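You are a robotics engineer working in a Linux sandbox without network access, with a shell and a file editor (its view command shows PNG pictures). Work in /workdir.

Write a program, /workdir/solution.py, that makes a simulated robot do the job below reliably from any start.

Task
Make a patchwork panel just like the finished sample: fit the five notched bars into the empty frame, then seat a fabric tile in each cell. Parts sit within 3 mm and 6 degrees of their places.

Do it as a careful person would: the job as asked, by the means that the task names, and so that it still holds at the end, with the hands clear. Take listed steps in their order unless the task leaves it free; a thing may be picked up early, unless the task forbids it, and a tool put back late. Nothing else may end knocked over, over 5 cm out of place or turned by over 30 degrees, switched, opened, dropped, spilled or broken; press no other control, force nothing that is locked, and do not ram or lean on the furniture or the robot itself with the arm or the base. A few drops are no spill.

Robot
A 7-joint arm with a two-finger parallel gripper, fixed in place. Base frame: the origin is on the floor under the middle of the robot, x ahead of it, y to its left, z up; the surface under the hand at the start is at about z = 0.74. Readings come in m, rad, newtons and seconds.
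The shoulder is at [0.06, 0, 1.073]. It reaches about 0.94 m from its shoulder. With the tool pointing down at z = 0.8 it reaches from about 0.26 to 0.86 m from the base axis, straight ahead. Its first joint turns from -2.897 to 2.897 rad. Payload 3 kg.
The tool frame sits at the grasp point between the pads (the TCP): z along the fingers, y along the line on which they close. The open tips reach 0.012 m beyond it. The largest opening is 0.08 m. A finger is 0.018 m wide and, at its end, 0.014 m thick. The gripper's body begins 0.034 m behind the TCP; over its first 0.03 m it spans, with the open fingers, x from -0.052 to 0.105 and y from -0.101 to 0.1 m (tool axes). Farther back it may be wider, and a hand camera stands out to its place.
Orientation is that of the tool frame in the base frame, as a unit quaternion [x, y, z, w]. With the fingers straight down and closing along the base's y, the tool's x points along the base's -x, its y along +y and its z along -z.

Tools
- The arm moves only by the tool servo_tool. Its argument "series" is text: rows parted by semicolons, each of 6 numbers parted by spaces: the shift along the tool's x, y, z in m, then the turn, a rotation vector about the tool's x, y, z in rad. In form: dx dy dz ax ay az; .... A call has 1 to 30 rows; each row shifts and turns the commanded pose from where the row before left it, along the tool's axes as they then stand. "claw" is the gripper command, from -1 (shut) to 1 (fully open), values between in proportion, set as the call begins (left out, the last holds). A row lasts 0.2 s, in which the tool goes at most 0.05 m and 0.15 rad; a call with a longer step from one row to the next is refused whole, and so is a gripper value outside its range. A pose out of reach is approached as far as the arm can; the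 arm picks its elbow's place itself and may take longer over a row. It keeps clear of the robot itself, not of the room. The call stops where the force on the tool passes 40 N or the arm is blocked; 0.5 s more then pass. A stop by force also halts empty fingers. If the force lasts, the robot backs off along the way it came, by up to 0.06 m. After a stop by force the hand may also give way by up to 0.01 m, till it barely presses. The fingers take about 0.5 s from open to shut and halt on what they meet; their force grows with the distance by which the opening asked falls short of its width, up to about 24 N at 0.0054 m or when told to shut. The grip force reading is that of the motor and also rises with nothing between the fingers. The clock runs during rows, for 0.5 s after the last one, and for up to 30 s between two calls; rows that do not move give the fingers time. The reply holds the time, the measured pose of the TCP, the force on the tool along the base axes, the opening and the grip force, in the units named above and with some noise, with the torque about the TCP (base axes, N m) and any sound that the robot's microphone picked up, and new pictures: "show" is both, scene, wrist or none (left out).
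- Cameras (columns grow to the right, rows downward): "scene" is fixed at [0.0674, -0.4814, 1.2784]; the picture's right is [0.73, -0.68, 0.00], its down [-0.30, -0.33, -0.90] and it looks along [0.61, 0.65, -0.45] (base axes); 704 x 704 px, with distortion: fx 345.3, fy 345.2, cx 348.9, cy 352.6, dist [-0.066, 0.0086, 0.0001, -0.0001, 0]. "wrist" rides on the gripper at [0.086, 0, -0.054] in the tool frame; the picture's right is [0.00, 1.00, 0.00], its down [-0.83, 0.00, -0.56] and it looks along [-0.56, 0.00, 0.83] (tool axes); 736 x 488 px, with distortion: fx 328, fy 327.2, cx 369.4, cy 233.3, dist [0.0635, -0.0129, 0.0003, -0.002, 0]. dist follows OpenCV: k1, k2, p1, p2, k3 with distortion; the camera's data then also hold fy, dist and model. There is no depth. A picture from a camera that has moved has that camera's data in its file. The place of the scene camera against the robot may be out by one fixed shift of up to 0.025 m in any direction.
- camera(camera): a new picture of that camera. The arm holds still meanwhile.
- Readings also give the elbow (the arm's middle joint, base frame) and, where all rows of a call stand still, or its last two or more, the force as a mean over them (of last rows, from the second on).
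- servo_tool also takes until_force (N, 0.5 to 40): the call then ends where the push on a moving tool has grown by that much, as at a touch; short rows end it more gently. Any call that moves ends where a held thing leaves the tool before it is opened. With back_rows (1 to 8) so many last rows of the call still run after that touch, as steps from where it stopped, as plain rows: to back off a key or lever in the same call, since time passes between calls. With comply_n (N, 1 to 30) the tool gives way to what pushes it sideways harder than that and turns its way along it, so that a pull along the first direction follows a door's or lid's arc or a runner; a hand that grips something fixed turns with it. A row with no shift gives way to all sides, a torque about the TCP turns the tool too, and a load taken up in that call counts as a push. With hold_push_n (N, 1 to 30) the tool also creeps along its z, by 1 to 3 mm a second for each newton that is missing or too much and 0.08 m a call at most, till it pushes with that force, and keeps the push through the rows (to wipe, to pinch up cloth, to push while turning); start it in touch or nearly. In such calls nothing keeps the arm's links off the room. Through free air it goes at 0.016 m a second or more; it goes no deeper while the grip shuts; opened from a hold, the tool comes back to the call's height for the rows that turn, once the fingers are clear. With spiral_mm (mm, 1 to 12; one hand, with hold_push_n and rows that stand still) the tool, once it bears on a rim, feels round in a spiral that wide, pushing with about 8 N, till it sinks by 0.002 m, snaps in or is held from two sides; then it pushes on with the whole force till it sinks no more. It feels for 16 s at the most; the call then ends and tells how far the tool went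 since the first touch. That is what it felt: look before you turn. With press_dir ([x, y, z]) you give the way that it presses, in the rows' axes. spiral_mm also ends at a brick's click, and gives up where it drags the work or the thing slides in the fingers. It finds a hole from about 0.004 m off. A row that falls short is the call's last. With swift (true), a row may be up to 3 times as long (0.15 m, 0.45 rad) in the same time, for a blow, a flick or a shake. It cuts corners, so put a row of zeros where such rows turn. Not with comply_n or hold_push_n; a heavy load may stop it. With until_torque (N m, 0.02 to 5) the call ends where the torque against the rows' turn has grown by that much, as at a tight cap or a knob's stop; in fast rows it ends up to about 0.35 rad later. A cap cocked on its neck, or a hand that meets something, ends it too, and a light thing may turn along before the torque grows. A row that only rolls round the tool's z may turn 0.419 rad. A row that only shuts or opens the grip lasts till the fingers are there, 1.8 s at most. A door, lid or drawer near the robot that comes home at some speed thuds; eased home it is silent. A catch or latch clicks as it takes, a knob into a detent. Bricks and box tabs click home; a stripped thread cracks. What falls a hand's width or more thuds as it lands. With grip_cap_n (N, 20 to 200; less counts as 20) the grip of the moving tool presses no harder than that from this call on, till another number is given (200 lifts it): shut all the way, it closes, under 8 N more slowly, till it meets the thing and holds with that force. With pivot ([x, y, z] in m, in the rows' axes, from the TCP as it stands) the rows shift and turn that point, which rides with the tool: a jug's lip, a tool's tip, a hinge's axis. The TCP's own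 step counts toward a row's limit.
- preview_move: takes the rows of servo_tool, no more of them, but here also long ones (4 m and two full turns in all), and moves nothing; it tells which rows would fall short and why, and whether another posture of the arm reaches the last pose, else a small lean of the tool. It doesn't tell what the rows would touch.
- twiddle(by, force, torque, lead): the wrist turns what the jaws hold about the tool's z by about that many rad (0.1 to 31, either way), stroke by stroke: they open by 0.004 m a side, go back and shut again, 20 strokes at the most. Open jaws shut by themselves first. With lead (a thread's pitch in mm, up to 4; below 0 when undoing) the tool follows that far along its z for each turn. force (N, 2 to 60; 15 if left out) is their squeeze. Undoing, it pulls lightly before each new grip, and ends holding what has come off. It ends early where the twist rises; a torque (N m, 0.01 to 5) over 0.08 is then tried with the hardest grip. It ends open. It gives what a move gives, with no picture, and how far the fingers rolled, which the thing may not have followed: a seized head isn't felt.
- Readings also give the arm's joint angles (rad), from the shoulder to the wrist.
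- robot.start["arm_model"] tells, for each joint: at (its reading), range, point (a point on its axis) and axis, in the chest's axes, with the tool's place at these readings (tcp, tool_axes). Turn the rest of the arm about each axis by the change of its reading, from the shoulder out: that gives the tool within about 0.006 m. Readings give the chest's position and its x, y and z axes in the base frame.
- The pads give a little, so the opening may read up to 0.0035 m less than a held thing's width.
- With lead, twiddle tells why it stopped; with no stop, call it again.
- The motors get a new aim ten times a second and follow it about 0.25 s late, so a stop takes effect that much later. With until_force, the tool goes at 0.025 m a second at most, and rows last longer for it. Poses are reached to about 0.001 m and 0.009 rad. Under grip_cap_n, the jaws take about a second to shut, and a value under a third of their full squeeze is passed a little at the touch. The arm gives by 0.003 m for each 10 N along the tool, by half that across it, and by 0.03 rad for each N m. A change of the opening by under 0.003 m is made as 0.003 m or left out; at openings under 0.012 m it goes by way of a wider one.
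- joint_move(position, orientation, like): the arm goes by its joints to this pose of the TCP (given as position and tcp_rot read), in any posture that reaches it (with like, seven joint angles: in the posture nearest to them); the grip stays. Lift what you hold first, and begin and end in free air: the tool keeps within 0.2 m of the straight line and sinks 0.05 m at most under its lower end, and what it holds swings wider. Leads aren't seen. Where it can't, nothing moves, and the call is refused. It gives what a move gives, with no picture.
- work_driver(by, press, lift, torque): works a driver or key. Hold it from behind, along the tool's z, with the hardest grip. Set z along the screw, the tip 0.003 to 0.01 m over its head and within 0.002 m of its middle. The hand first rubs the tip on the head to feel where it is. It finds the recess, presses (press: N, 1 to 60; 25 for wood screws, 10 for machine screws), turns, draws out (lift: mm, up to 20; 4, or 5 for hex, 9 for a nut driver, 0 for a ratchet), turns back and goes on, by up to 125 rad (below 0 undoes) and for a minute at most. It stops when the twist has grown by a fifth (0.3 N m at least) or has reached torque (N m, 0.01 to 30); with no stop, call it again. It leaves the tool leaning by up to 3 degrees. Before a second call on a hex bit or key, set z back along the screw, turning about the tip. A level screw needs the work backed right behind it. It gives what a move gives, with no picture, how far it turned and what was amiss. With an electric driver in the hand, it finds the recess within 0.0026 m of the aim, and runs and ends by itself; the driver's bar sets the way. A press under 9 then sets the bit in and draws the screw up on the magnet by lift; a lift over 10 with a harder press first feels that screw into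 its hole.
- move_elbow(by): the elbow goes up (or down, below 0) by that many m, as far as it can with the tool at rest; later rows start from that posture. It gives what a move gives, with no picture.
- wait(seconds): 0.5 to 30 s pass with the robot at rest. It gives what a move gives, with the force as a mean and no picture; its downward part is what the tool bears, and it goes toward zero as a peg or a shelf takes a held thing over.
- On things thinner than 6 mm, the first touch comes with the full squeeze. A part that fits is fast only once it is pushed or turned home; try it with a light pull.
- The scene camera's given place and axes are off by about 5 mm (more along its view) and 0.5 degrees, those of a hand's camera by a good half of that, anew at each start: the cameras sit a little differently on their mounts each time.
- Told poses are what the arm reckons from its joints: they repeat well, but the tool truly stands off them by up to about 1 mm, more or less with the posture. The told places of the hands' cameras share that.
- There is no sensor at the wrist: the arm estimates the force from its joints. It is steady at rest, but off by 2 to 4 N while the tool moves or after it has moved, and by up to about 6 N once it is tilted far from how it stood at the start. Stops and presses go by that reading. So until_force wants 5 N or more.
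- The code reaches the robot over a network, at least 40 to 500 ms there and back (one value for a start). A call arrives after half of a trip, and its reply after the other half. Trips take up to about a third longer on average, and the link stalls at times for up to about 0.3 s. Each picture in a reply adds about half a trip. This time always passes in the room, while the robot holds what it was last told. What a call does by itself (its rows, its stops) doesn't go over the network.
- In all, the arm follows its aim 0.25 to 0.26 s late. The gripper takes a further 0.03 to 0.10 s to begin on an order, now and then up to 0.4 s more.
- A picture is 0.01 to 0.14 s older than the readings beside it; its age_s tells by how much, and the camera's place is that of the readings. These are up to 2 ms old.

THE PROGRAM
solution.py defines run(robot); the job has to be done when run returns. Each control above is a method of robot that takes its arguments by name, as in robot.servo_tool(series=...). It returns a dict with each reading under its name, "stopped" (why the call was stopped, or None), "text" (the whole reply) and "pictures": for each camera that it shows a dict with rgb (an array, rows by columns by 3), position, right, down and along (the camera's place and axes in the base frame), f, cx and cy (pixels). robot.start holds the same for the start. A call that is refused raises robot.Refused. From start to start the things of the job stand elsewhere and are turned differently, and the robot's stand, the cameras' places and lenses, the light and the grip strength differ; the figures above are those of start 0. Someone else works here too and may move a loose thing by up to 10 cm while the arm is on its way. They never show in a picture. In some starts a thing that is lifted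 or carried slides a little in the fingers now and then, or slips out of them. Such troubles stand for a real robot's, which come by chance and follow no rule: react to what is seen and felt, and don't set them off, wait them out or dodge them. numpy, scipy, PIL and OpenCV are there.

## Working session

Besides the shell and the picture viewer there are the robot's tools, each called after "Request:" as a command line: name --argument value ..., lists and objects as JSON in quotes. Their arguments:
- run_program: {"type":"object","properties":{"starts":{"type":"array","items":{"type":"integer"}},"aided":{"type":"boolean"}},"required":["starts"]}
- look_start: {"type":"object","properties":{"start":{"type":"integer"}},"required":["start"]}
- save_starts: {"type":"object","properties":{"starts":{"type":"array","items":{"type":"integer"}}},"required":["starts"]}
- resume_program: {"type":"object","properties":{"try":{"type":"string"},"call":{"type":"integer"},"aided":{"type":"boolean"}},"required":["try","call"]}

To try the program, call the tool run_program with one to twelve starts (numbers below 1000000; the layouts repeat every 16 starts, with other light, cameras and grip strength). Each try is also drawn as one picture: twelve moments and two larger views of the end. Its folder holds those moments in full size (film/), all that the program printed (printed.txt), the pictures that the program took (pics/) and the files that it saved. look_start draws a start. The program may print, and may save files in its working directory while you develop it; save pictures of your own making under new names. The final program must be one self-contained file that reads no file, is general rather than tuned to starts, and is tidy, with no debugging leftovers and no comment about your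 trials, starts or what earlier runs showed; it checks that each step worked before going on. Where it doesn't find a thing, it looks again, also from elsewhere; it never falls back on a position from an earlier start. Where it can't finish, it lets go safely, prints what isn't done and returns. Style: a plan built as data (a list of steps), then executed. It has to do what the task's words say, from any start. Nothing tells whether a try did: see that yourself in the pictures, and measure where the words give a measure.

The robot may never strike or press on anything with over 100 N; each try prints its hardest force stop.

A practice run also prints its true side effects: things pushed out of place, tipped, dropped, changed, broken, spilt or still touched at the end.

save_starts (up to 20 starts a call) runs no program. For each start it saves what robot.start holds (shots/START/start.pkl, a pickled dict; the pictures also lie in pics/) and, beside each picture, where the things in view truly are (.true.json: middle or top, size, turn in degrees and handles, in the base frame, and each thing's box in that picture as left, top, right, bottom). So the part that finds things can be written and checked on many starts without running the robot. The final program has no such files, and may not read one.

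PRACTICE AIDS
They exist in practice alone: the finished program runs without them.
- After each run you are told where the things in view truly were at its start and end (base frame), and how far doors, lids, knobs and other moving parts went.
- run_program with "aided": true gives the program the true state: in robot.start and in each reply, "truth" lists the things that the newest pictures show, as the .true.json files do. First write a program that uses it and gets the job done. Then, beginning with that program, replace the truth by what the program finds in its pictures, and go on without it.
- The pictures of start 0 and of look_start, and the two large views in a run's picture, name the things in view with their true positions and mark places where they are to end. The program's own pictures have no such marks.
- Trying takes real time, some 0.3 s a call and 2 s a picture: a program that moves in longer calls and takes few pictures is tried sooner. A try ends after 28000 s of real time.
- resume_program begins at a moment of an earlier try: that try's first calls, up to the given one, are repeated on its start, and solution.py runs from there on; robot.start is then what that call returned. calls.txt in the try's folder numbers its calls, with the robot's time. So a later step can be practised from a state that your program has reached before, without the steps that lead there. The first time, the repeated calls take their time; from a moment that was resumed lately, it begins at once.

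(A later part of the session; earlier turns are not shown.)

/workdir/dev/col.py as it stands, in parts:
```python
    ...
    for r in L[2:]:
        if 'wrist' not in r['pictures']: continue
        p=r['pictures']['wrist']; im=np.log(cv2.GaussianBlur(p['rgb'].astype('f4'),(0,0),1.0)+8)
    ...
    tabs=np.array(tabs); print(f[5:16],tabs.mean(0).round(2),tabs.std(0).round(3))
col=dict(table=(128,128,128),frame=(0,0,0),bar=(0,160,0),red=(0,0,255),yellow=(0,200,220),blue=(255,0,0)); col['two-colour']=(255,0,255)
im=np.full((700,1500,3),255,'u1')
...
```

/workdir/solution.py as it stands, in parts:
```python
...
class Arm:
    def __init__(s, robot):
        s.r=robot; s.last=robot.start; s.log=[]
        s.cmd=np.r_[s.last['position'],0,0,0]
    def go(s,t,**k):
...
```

View /tmp/a.png

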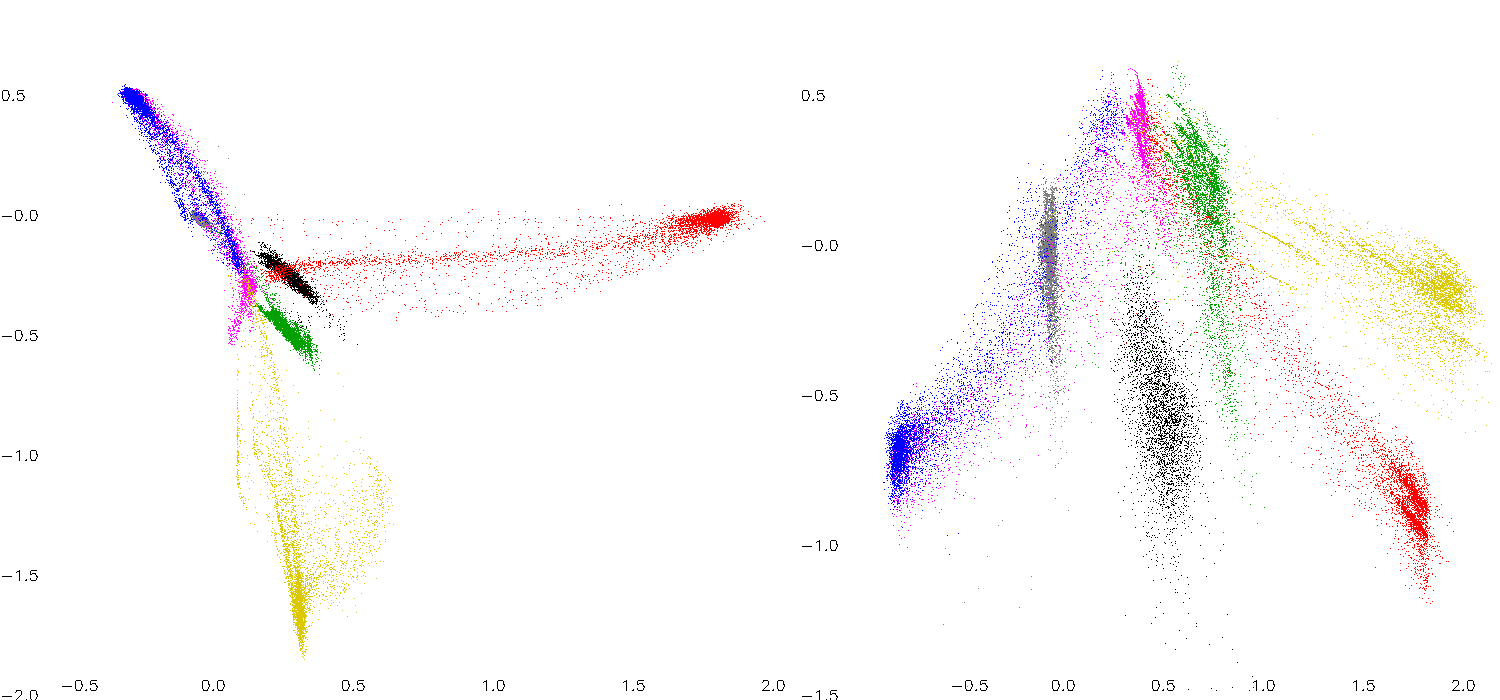

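```bash
cd /workdir; cat > src/a_core.py <<'E'
"""Build a patchwork panel like the sample: five lattice bars, then twelve tiles.

The hand camera surveys the table, reads the sample and calibrates itself on
the frame.  The plan is a list of steps; each step finds its part afresh, picks
it up, measures it in the fingers, lines it up with its place and checks the
result.  Lengths are in metres, angles in radians, poses are 4 x 4 matrices.
"""
import itertools
from collections import namedtuple

import cv2
import numpy as np
from scipy.spatial.transform import Rotation

# ---------------------------------------------------------------- dimensions

TABLE_Z = 0.74
PITCH = 0.057
COLUMNS, ROWS = 4, 3
FRAME_LENGTH, FRAME_WIDTH, FRAME_HEIGHT = 0.2562, 0.1992, 0.024
FRAME_FLOOR = 0.010
OPENING_LENGTH, OPENING_WIDTH = 0.2202, 0.1632
SLOT_WIDTH, SLOT_DEPTH = 0.0089, 0.0082
BAR_WIDTH, BAR_HEIGHT = 0.008, 0.014
BAR_LENGTH = {"long": 0.2356, "short": 0.1786}
TILE_SIDE, TILE_HEIGHT, TILE_SHOULDER, TILE_TOP_SIDE = 0.048, 0.0245, 0.0205, 0.044
RACK_LENGTH, RACK_WIDTH, RACK_PITCH, RACK_SEAT = 0.2, 0.152, 0.04, 0.015
SAMPLE_SLOPE = np.radians(62)

QUARTER = np.pi / 2
UP = np.array([0.0, 0.0, 1.0])


class Trouble(Exception):
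    """A step did not work out; the message says what was seen or felt."""


# ------------------------------------------------------------------ geometry

def pose(position=(0, 0, 0), rotation=None):
    result = np.eye(4)
    result[:3, 3] = position
    if rotation is not None:
        result[:3, :3] = rotation
    return result


def flat_pose(x, y, z, yaw=0.0):
    c, s = np.cos(yaw), np.sin(yaw)
    return np.array([[c, -s, 0, x], [s, c, 0, y], [0, 0, 1, z], [0, 0, 0, 1]], float)


def twist_pose(twist):
    """The pose for a shift (first three numbers) and a rotation vector."""
    return pose(twist[:3], Rotation.from_rotvec(twist[3:]).as_matrix())


def pose_twist(matrix):
    return np.r_[matrix[:3, 3], Rotation.from_matrix(matrix[:3, :3]).as_rotvec()]


def inverse(matrix):
    return pose(-matrix[:3, :3].T @ matrix[:3, 3], matrix[:3, :3].T)


def apply(matrix, points):
    return np.asarray(points, float) @ matrix[:3, :3].T + matrix[:3, 3]


def yaw_of(matrix):
    return np.arctan2(matrix[1, 0], matrix[0, 0])


def tilt_of(matrix):
    return np.arccos(np.clip(matrix[2, 2], -1, 1))


def wrap(angle, period=2 * np.pi):
    return (angle + period / 2) % period - period / 2


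def unit(vectors):
    return vectors / np.maximum(np.linalg.norm(vectors, axis=-1, keepdims=True), 1e-12)


def grid(*axes):
    return np.stack(np.meshgrid(*axes, indexing="ij"), -1).reshape(-1, len(axes))


class Boxes(namedtuple("Boxes", "centre axes half")):
    """Oriented boxes: centres (n, 3), axes as columns (n, 3, 3), half sizes (n, 3)."""

    @staticmethod
    def spanning(spans):
        """Boxes from rows of (x0, x1, y0, y1, z0, z1)."""
        spans = np.array(spans, float).reshape(-1, 3, 2)
        return Boxes(spans.mean(2), np.tile(np.eye(3), (len(spans), 1, 1)),
                     abs(spans[..., 1] - spans[..., 0]) / 2)

    @staticmethod
    def joined(groups):
        return Boxes(*(np.concatenate(field) for field in zip(Boxes.spanning([]), *groups)))

    def moved(self, matrix):
        return Boxes(apply(matrix, self.centre), matrix[:3, :3] @ self.axes, self.half)

    def grown(self, margin):
        return Boxes(self.centre, self.axes, self.half + margin)

    def chosen(self, which):
        return Boxes(self.centre[which], self.axes[which], self.half[which])

    def corners(self):
        signs = grid((-1, 1), (-1, 1), (-1, 1))
        return self.centre[:, None] + np.einsum("nij,nkj->nki", self.axes, signs * self.half[:, None])

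    def hide(self, eye, points):
        """Which points have a box between them and the eye."""
        hidden = np.zeros(len(points), bool)
        for centre, axes, half in zip(*self):
            start, ray = (eye - centre) @ axes, (points - eye) @ axes + 1e-12
            first, second = (-half - start) / ray, (half - start) / ray
            enter, leave = np.minimum(first, second).max(1), np.maximum(first, second).min(1)
            hidden |= (enter < leave) & (enter < 1) & (leave > 0)
        return hidden

    def gaps(self, other):
        """Separation of every pair of boxes (below 0: overlap), by separating axes."""
        offset = other.centre[None] - self.centre[:, None]
        result = (np.linalg.norm(offset, axis=2) - np.linalg.norm(self.half, axis=1)[:, None]
                  - np.linalg.norm(other.half, axis=1)[None])
        i, j = np.nonzero(result < 0.03)
        a, b = self.axes[i].transpose(0, 2, 1), other.axes[j].transpose(0, 2, 1)
        crossed = unit(np.cross(a[:, :, None], b[:, None]).reshape(-1, 9, 3))
        lines = np.concatenate([a, b, crossed], 1)
        apart = (abs(lines @ offset[i, j, :, None]) - abs(lines @ self.axes[i]) @ self.half[i, :, None]
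                 - abs(lines @ other.axes[j]) @ other.half[j, :, None])[..., 0]
        result[i, j] = np.where(lines.any(2), apart, -1).max(1)
        return result


E
cat > src/b_shapes.py <<'E'
# -------------------------------------------------------------------- shapes

class Shape:
    """Boxes (for collisions and occlusion) and sampled edges (for fitting).

    An edge is (start, end, normal of one face, normal of the other face).
    """

    def __init__(self, boxes, edges=(), spacing=0.004, rounding=0.0, outline_only=False):
        self.boxes, self.rounding, self.outline_only = boxes, rounding, outline_only
        rows = []
        for start, end, first, second in (np.array(edge, float) for edge in edges):
            length = np.linalg.norm(end - start)
            count = max(3, round(length / spacing))
            inset = min(0.002 / length, 0.28)
            for share in np.linspace(inset, 1 - inset, count):
                rows.append([start + share * (end - start), unit(end - start), unit(first), unit(second)])
        self.point, self.tangent, self.first, self.second = np.reshape(rows, (-1, 4, 3)).transpose(1, 0, 2)


def mirrored(edges, *axes):
    """The edges together with their mirror images in the given axes."""
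    edges = np.array(edges, float)
    for axis in axes:
        edges = np.concatenate([edges, edges * np.where(np.arange(3) == axis, -1, 1)])
    return list(edges)


def lattice_lines(cells):
    """Where the bars run between so many cells."""
    return (np.arange(1, cells) - cells / 2) * PITCH


def stretches(length, gaps):
    """What is left of a line of this length between slots at the given places."""
    cuts = [-length / 2] + [gap + side * SLOT_WIDTH / 2 for gap in gaps for side in (-1, 1)] + [length / 2]
    return list(zip(cuts[::2], cuts[1::2]))


def frame_shape():
    """Origin on the table under the middle, x along the length."""
    def long_walls(length, width, inner_length, inner_width, cells):
        z, outer, inner = FRAME_HEIGHT, width / 2, inner_width / 2
        back, half = inner + SLOT_DEPTH, SLOT_WIDTH / 2
        edges = [((-length / 2, outer, z), (length / 2, outer, z), UP, (0, 1, 0))]
        for a, b in stretches(inner_length, lattice_lines(cells)):
            edges.append(((a, inner, z), (b, inner, z), UP, (0, -1, 0)))
        for x in lattice_lines(cells):
            edges.append(((x - half, back, z), (x + half, back, z), UP, (0, -1, 0)))
            edges += [((x + s * half, inner, z), (x + s * half, back, z), UP, (-s, 0, 0)) for s in (-1, 1)]
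        spans = [(-length / 2, length / 2, s * back, s * outer, 0, z) for s in (-1, 1)]
        spans += [(a, b, s * inner, s * back, 0, z)
                  for a, b in stretches(length, lattice_lines(cells)) for s in (-1, 1)]
        return np.array(mirrored(edges, 1)), np.array(spans)

    edges, spans = long_walls(FRAME_LENGTH, FRAME_WIDTH, OPENING_LENGTH, OPENING_WIDTH, COLUMNS)
    end_edges, end_spans = long_walls(FRAME_WIDTH, FRAME_LENGTH, OPENING_WIDTH, OPENING_LENGTH, ROWS)
    floor = (-FRAME_LENGTH / 2, FRAME_LENGTH / 2, -FRAME_WIDTH / 2, FRAME_WIDTH / 2, 0, FRAME_FLOOR)
    return Shape(Boxes.spanning([floor, *spans, *end_spans[:, [2, 3, 0, 1, 4, 5]]]),
                 [*edges, *end_edges[..., [1, 0, 2]]], spacing=0.004, rounding=0.0005)


def bar_shape(kind):
    """Origin under the middle, x along it; long bars are notched above, short ones below."""
    length, y, z = BAR_LENGTH[kind], BAR_WIDTH / 2, BAR_HEIGHT
    whole = [(-length / 2, length / 2)]
    cut = stretches(length, lattice_lines(COLUMNS if kind == "long" else ROWS))
    upper, lower = (cut, whole) if kind == "long" else (whole, cut)
    edges = []
    for pieces, level, outer, facing in ((upper, z / 2, z, UP), (lower, z / 2, 0, -UP)):
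        for a, b in pieces:
            edges += mirrored([((a, y, outer), (b, y, outer), facing, (0, 1, 0))], 1)
            for x, side in ((a, -1), (b, 1)):
                edges.append(((x, -y, outer), (x, y, outer), facing, (side, 0, 0)))
                edges += mirrored([((x, y, level), (x, y, outer), (side, 0, 0), (0, 1, 0))], 1)
    spans = [(a, b, -y, y, z / 2, z) for a, b in upper] + [(a, b, -y, y, 0, z / 2) for a, b in lower]
    return Shape(Boxes.spanning(spans), edges, spacing=0.003, rounding=0.0008)


def tile_shape():
    """Origin under the middle; the blue half of a two-colour tile lies toward (1, 1)."""
    side, top, low, high = TILE_SIDE / 2, TILE_TOP_SIDE / 2, TILE_SHOULDER, TILE_HEIGHT
    bevel = np.array([high - low, 0, side - top])
    edges = np.array([((side, -side, 0), (side, side, 0), (1, 0, 0), -UP),
                      ((side, -side, low), (side, side, low), (1, 0, 0), bevel),
                      ((top, -top, high), (top, top, high), bevel, UP),
                      ((side, side, 0), (side, side, low), (1, 0, 0), (0, 1, 0))], float)
    turned = [edge @ flat_pose(0, 0, 0, k * QUARTER)[:3, :3].T for k in range(4) for edge in edges]
    return Shape(Boxes.spanning([(-side, side, -side, side, 0, low), (-top, top, -top, top, low, high)]),
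                 turned, spacing=0.002, outline_only=True)


def rack_shape():
    """Origin on the table under the middle; the bars lie along x."""
    x, y = RACK_WIDTH / 2, RACK_LENGTH / 2
    edges = (mirrored([((x, -y, 0.004), (x, y, 0.004), UP, (1, 0, 0))], 0)
             + mirrored([((-x, y, 0.004), (x, y, 0.004), UP, (0, 1, 0))], 1))
    teeth = stretches(RACK_LENGTH, RACK_PITCH * np.arange(-2, 3))
    spans = [(-x, x, -y, y, 0, 0.005)] + [(s * 0.054, s * 0.07, a, b, 0, 0.022) for a, b in teeth for s in (-1, 1)]
    return Shape(Boxes.spanning(spans), edges)


# The sample panel on its easel, whose origin is on the table under the middle
# of its front edge, with x toward the back.  The panel's y runs up the slope.
PANEL_ON_EASEL = (pose((0.0965, 0, 0.0945), Rotation.from_euler("y", -SAMPLE_SLOPE).as_matrix())
                  @ flat_pose(0, 0, 0, -QUARTER))


def easel_shape():
    x, y = FRAME_LENGTH / 2, FRAME_WIDTH / 2
    stand = Boxes.spanning([(0, 0.184, -0.12, 0.12, 0, 0.008), (-0.002, 0.02, -0.12, 0.12, 0, 0.037),
                            (0.11, 0.184, -0.09, 0.09, 0, 0.12)])
    panel = Boxes.spanning([(-x, x, -y, y, 0, FRAME_HEIGHT), (-0.11, 0.11, -0.082, 0.082, 0, 0.035)])
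    rim = (mirrored([((-x, y, FRAME_HEIGHT), (x, y, FRAME_HEIGHT), UP, (0, 1, 0))])
           + mirrored([((x, -y, FRAME_HEIGHT), (x, y, FRAME_HEIGHT), UP, (1, 0, 0))], 0))
    turn = PANEL_ON_EASEL[:3, :3].T
    edges = [(*apply(PANEL_ON_EASEL, edge[:2]), *(edge[2:] @ turn)) for edge in rim]
    return Shape(Boxes.joined([stand, panel.moved(PANEL_ON_EASEL)]), edges)


def finger_boxes(opening):
    """The fingers in the tool frame: tips first, then their shanks."""
    gap = opening / 2
    parts = [(0.009, 0, 0.014, -0.006, 0.012), (0.0105, 0.005, 0.02, -0.016, -0.006),
             (0.0105, 0.009, 0.0265, -0.036, -0.016)]
    return Boxes.spanning([(-x, x, s * (gap + inner), s * (gap + outer), low, high)
                           for x, inner, outer, low, high in parts for s in (-1, 1)])


HAND = Boxes.spanning([
    (-0.019, 0.019, -0.095, 0.095, -0.044, -0.034),  # underside of the palm
    (-0.025, 0.025, -0.103, 0.101, -0.07, -0.044),   # palm
    (-0.032, 0.032, -0.105, 0.101, -0.13, -0.07),    # back of the hand
    (-0.053, -0.02, -0.025, 0.025, -0.095, -0.04),   # block opposite the camera
    (0.07, 0.111, -0.018, 0.018, -0.082, -0.041),    # camera
    (0.02, 0.08, -0.008, 0.008, -0.105, -0.062),     # camera boom
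    (-0.055, 0.055, -0.075, 0.095, -0.28, -0.13)])   # wrist

TILE_KINDS = ("red", "yellow", "blue", "two-colour")
SHAPES = {"frame": frame_shape(), "rack": rack_shape(), "easel": easel_shape(),
          **{kind: bar_shape(kind) for kind in BAR_LENGTH}, **dict.fromkeys(TILE_KINDS, tile_shape())}


class Body:
    """A thing on the table.  While it is held, its pose is in the tool frame."""

    def __init__(self, kind, matrix):
        self.kind, self.pose, self.held = kind, matrix, False

    @property
    def shape(self):
        return SHAPES[self.kind]

    @property
    def is_bar(self):
        return self.kind in BAR_LENGTH

    @property
    def xy(self):
        return self.pose[:2, 3]

    def pose_in(self, view):
        return view.tool @ self.pose if self.held else self.pose


def boxes_of(bodies):
    return Boxes.joined([body.shape.boxes.moved(body.pose) for body in bodies if not body.held])


E
cat > src/c_view.py <<'E'
# ------------------------------------------------------------------ pictures

MATERIALS = ("other", "table", "dark", "wood", "cream", "red", "yellow", "blue")
FABRIC = ("cream", "red", "yellow", "blue")


def tool_pose(reply):
    return pose(reply["position"], Rotation.from_quat(reply["tcp_rot"]).as_matrix())


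def told_camera_pose(picture):
    axes = np.array([picture["right"], picture["down"], picture["along"]]).T
    return pose(picture["position"], Rotation.from_matrix(axes).as_matrix())


class Eye:
    """What is known about the hand camera: its mount and the table's tint in it."""

    def __init__(self, reply):
        self.told_mount = inverse(tool_pose(reply)) @ told_camera_pose(reply["pictures"]["wrist"])
        self.mount = self.told_mount.copy()
        self.tint = np.zeros(2)

    def learn_tint(self, views):
        """The commonest colour within reach of the arm is the table's."""
        spots = grid(np.arange(0.3, 0.9, 0.01), np.arange(-0.4, 0.4, 0.01), [TABLE_Z])
        tints = np.concatenate([view.sample(view.chroma(), spots[view.shows(spots)]) for view in views])
        counts, a, b = np.histogram2d(*tints.T, bins=100, range=[(-1, 1), (-1, 1)])
        i, j = np.unravel_index(cv2.GaussianBlur(counts, (0, 0), 1).argmax(), counts.shape)
        self.tint = np.median(tints[np.hypot(*(tints - (a[i] + 0.01, b[j] + 0.01)).T) < 0.08], axis=0)


class View:
    """A picture of the hand camera with the pose that it was taken from."""

    def __init__(self, reply, eye):
        self.picture, self.eye = reply["pictures"]["wrist"], eye
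        self.tool = told_camera_pose(self.picture) @ inverse(eye.told_mount)
        self.fingers = finger_boxes(reply["gripper_width"]).grown(0.002)
        self.image = cv2.GaussianBlur(np.asarray(self.picture["rgb"], np.float32), (0, 0), 0.7)
        self._labels = None

    @property
    def camera(self):
        return self.tool @ self.eye.mount

    def project(self, points):
        local = apply(inverse(self.camera), points)
        depth = np.maximum(local[..., 2], 1e-4)
        x, y = local[..., 0] / depth, local[..., 1] / depth
        k1, k2, p1, p2, k3 = self.picture.get("dist", np.zeros(5))
        r2 = np.minimum(x * x + y * y, 2.5)
        radial = 1 + r2 * (k1 + r2 * (k2 + r2 * k3))
        xy = np.clip(x * y, -2, 2)
        u = x * radial + 2 * p1 * xy + p2 * (r2 + 2 * np.minimum(x * x, 2.5))
        v = y * radial + 2 * p2 * xy + p1 * (r2 + 2 * np.minimum(y * y, 2.5))
        return np.stack([self.picture["f"] * u + self.picture["cx"],
                         self.picture.get("fy", self.picture["f"]) * v + self.picture["cy"]], -1)

    def shows(self, points, screens=None, border=3):
        """Which points are in the picture and hidden neither by the fingers nor by the screens."""
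        pixels = self.project(points)
        seen = ((pixels > border) & (pixels < np.array(self.image.shape[1::-1]) - 1 - border)).all(1)
        blocks = Boxes.joined([self.fingers.moved(self.tool)] + ([screens] if screens else []))
        seen[seen] = ~blocks.hide(self.camera[:3, 3], points[seen])
        return seen

    def sample(self, image, points):
        pixels = np.rint(self.project(points)).astype(int)
        return image[np.clip(pixels[..., 1], 0, image.shape[0] - 1), np.clip(pixels[..., 0], 0, image.shape[1] - 1)]

    def chroma(self):
        """log(red / green) and log(blue / green): these hardly change with the shade."""
        logs = np.log(cv2.GaussianBlur(self.image, (0, 0), 0.8) + 8)
        return logs[..., ::2] - logs[..., 1:2]

    @property
    def labels(self):
        """For each pixel, the index of its material."""
        if self._labels is None:
            a, b = np.moveaxis(self.chroma() - self.eye.tint, 2, 0)
            warmth, pink = a - b, a + b
            rules = {"red": (a > 0.75) & (b > -0.55), "yellow": b < -0.95, "blue": warmth < -0.3,
                     "table": (abs(warmth) < 0.16) & (abs(pink) < 0.14),
                     "dark": (warmth > 0.2) & (pink > -0.02), "wood": warmth > 0.56, "cream": warmth > 0.3}
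            self._labels = np.select(list(rules.values()), [MATERIALS.index(name) for name in rules]).astype(np.uint8)
        return self._labels

    def mask(self, materials):
        return np.isin(self.labels, [MATERIALS.index(name) for name in materials])


E
cat > dev/build.sh <<'E'
#!/bin/bash
# builds solution.py from src; "dev" appends the logging hooks; an extra file may follow
cd /workdir
cat src/*.py > lib.py
cp lib.py solution.py
for f in "$@"; do cat $f >> solution.py; done
python3 -c "import ast;ast.parse(open('solution.py').read())"
E
chmod +x dev/build.sh; dev/build.sh
cat > dev/data.py <<'E'
import sys,glob,pickle; sys.path.insert(0,'/workdir')
from lib import *
np.set_printoptions(precision=4,suppress=True,linewidth=170)
PAL=np.array([(255,0,255),(110,130,150),(70,40,30),(0,170,0),(240,240,220),(220,0,0),(240,200,0),(0,0,200)],'u1')
def survey(s):
    L=pickle.load(open(glob.glob(f'/workdir/runs/00[67]_start{s}/log.pkl')[0],'rb')); T={}
    for r in L:
        for t in r.get('truth',[]): T[(t['name'],tuple(t['centre']))]=t
    eye=Eye(L[0]); V=[View(r,eye) for r in L[1:] if 'wrist' in r['pictures']]
    eye.learn_tint(V[1:])
    return eye,V,list(T.values())
def tile_images(ims,cols,name='/tmp/a.png',sc=1):
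    ims=[cv2.resize(i,None,fx=sc,fy=sc,interpolation=cv2.INTER_AREA) if sc!=1 else i for i in ims]
    h=max(i.shape[0] for i in ims);w=max(i.shape[1] for i in ims)
    m=np.zeros(((len(ims)+cols-1)//cols*h,cols*w,3),'u1')
    for k,i in enumerate(ims): m[k//cols*h:k//cols*h+i.shape[0],k%cols*w:k%cols*w+i.shape[1]]=i
    cv2.imwrite(name,m[...,::-1])
E
python3 - <<'E'
import sys; sys.path.insert(0,'dev')
from data import *
ims=[]
for s,k in ((16,4),(21,5),(25,0),(29,5),(31,5),(24,6)):
    eye,V,T=survey(s); print(eye.tint); v=V[k]
    ims+=[v.picture['rgb'],PAL[v.labels]]
tile_images(ims,4,sc=.62)
E
```

```text
[-0.1197  0.0832]
[-0.0809  0.0289]
[-0.1618  0.151 ]
[-0.0826 -0.0079]
[-0.1606  0.1077]
[-0.1343  0.1002]
```

View /tmp/a.png

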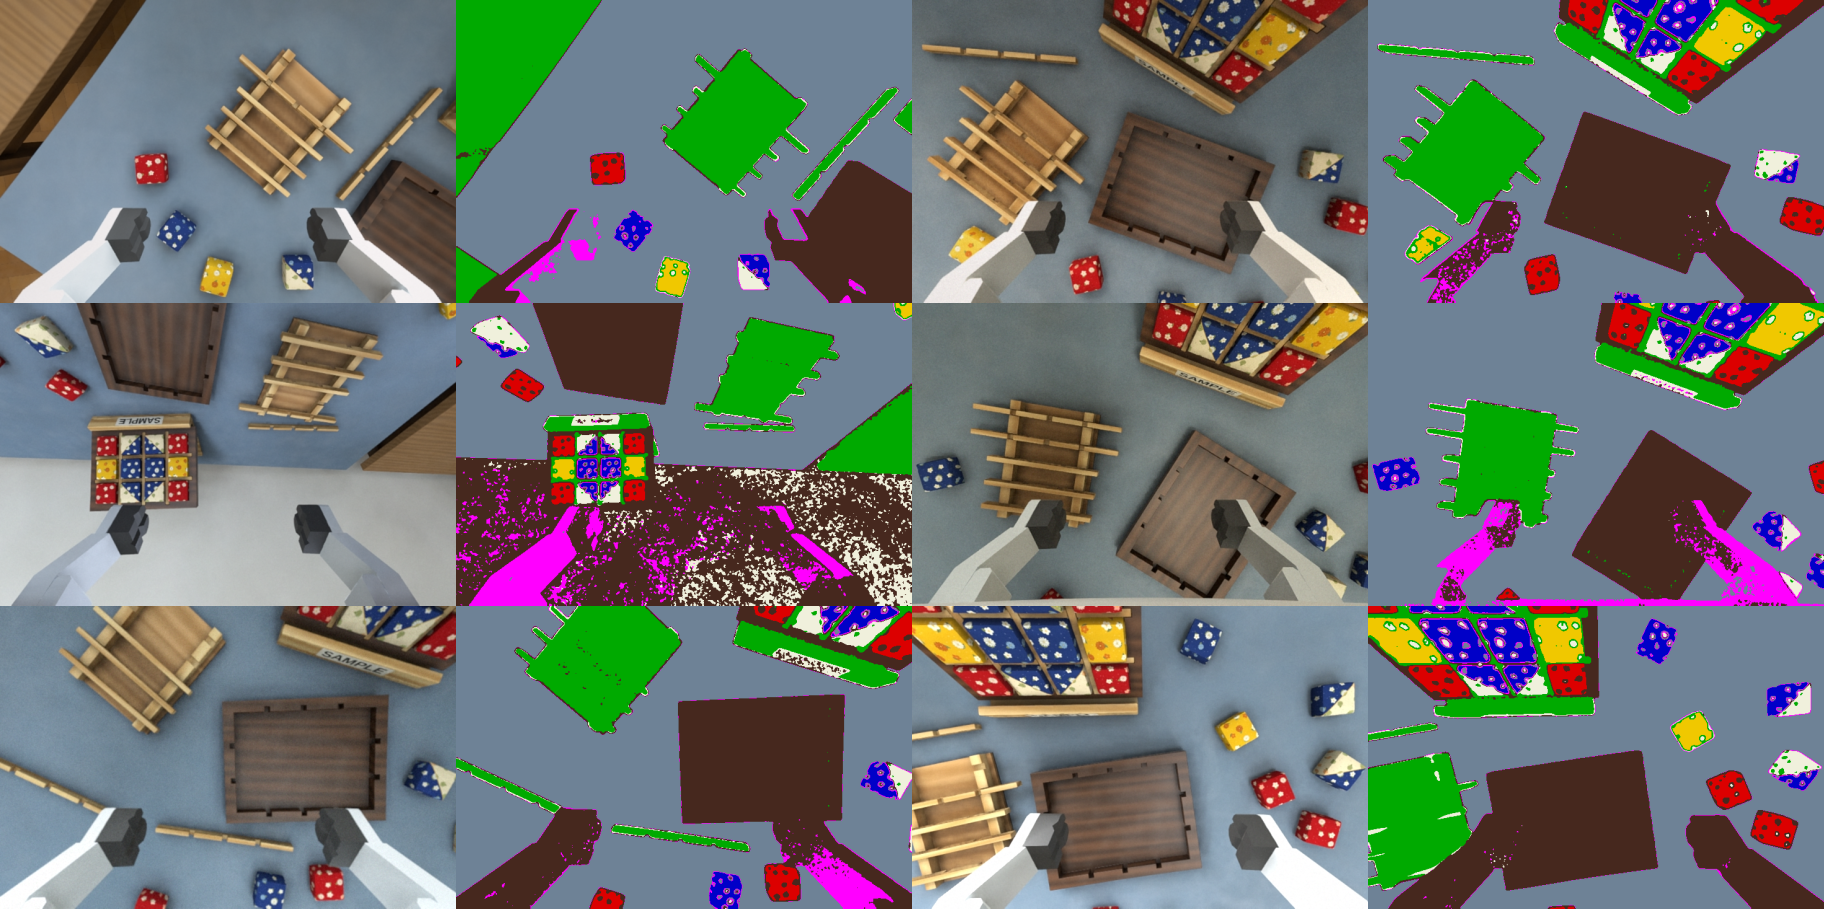

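```bash
cd /workdir && ls . src dev runs && cat src/a_core.py
```

```text
.:
crop.py
dev
lib.py
pics
runs
shots
solution.py
src
start0
summ.py

dev:
base0.py
base1.py
build.sh
col.py
data.py
geo.py
meas2.py
meas_frame.py
mont.py
zoom.py

runs:
002_start0
003_start0
004_start0
005_start1
006_start16
006_start18
006_start19
006_start20
006_start21
006_start22
006_start23
006_start24
006_start25
006_start26
006_start27
006_start28
007_start17
007_start29
007_start30
007_start31

src:
a_core.py
b_shapes.py
c_view.py
"""Build a patchwork panel like the sample: five lattice bars, then twelve tiles.

The hand camera surveys the table, reads the sample and calibrates itself on
the frame.  The plan is a list of steps; each step finds its part afresh, picks
it up, measures it in the fingers, lines it up with its place and checks the
result.  Lengths are in metres, angles in radians, poses are 4 x 4 matrices.
"""
import itertools
from collections import namedtuple

import cv2
import numpy as np
from scipy.spatial.transform import Rotation

# ---------------------------------------------------------------- dimensions

TABLE_Z = 0.74
PITCH = 0.057
COLUMNS, ROWS = 4, 3
FRAME_LENGTH, FRAME_WIDTH, FRAME_HEIGHT = 0.2562, 0.1992, 0.024
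FRAME_FLOOR = 0.010
OPENING_LENGTH, OPENING_WIDTH = 0.2202, 0.1632
SLOT_WIDTH, SLOT_DEPTH = 0.0089, 0.0082
BAR_WIDTH, BAR_HEIGHT = 0.008, 0.014
BAR_LENGTH = {"long": 0.2356, "short": 0.1786}
TILE_SIDE, TILE_HEIGHT, TILE_SHOULDER, TILE_TOP_SIDE = 0.048, 0.0245, 0.0205, 0.044
RACK_LENGTH, RACK_WIDTH, RACK_PITCH, RACK_SEAT = 0.2, 0.152, 0.04, 0.015
SAMPLE_SLOPE = np.radians(62)

QUARTER = np.pi / 2
UP = np.array([0.0, 0.0, 1.0])


class Trouble(Exception):
    """A step did not work out; the message says what was seen or felt."""


# ------------------------------------------------------------------ geometry

def pose(position=(0, 0, 0), rotation=None):
    result = np.eye(4)
    result[:3, 3] = position
    if rotation is not None:
        result[:3, :3] = rotation
    return result


def flat_pose(x, y, z, yaw=0.0):
    c, s = np.cos(yaw), np.sin(yaw)
    return np.array([[c, -s, 0, x], [s, c, 0, y], [0, 0, 1, z], [0, 0, 0, 1]], float)


def twist_pose(twist):
    """The pose for a shift (first three numbers) and a rotation vector."""
    return pose(twist[:3], Rotation.from_rotvec(twist[3:]).as_matrix())


def pose_twist(matrix):
    return np.r_[matrix[:3, 3], Rotation.from_matrix(matrix[:3, :3]).as_rotvec()]


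def inverse(matrix):
    return pose(-matrix[:3, :3].T @ matrix[:3, 3], matrix[:3, :3].T)


def apply(matrix, points):
    return np.asarray(points, float) @ matrix[:3, :3].T + matrix[:3, 3]


def yaw_of(matrix):
    return np.arctan2(matrix[1, 0], matrix[0, 0])


def tilt_of(matrix):
    return np.arccos(np.clip(matrix[2, 2], -1, 1))


def wrap(angle, period=2 * np.pi):
    return (angle + period / 2) % period - period / 2


def unit(vectors):
    return vectors / np.maximum(np.linalg.norm(vectors, axis=-1, keepdims=True), 1e-12)


def grid(*axes):
    return np.stack(np.meshgrid(*axes, indexing="ij"), -1).reshape(-1, len(axes))


class Boxes(namedtuple("Boxes", "centre axes half")):
    """Oriented boxes: centres (n, 3), axes as columns (n, 3, 3), half sizes (n, 3)."""

    @staticmethod
    def spanning(spans):
        """Boxes from rows of (x0, x1, y0, y1, z0, z1)."""
        spans = np.array(spans, float).reshape(-1, 3, 2)
        return Boxes(spans.mean(2), np.tile(np.eye(3), (len(spans), 1, 1)),
                     abs(spans[..., 1] - spans[..., 0]) / 2)

    @staticmethod
    def joined(groups):
        return Boxes(*(np.concatenate(field) for field in zip(Boxes.spanning([]), *groups)))

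    def moved(self, matrix):
        return Boxes(apply(matrix, self.centre), matrix[:3, :3] @ self.axes, self.half)

    def grown(self, margin):
        return Boxes(self.centre, self.axes, self.half + margin)

    def chosen(self, which):
        return Boxes(self.centre[which], self.axes[which], self.half[which])

    def corners(self):
        signs = grid((-1, 1), (-1, 1), (-1, 1))
        return self.centre[:, None] + np.einsum("nij,nkj->nki", self.axes, signs * self.half[:, None])

    def hide(self, eye, points):
        """Which points have a box between them and the eye."""
        hidden = np.zeros(len(points), bool)
        for centre, axes, half in zip(*self):
            start, ray = (eye - centre) @ axes, (points - eye) @ axes + 1e-12
            first, second = (-half - start) / ray, (half - start) / ray
            enter, leave = np.minimum(first, second).max(1), np.maximum(first, second).min(1)
            hidden |= (enter < leave) & (enter < 1) & (leave > 0)
        return hidden

    def gaps(self, other):
        """Separation of every pair of boxes (below 0: overlap), by separating axes."""
        offset = other.centre[None] - self.centre[:, None]
        result = (np.linalg.norm(offset, axis=2) - np.linalg.norm(self.half, axis=1)[:, None]
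                  - np.linalg.norm(other.half, axis=1)[None])
        i, j = np.nonzero(result < 0.03)
        a, b = self.axes[i].transpose(0, 2, 1), other.axes[j].transpose(0, 2, 1)
        crossed = unit(np.cross(a[:, :, None], b[:, None]).reshape(-1, 9, 3))
        lines = np.concatenate([a, b, crossed], 1)
        apart = (abs(lines @ offset[i, j, :, None]) - abs(lines @ self.axes[i]) @ self.half[i, :, None]
                 - abs(lines @ other.axes[j]) @ other.half[j, :, None])[..., 0]
        result[i, j] = np.where(lines.any(2), apart, -1).max(1)
        return result
```

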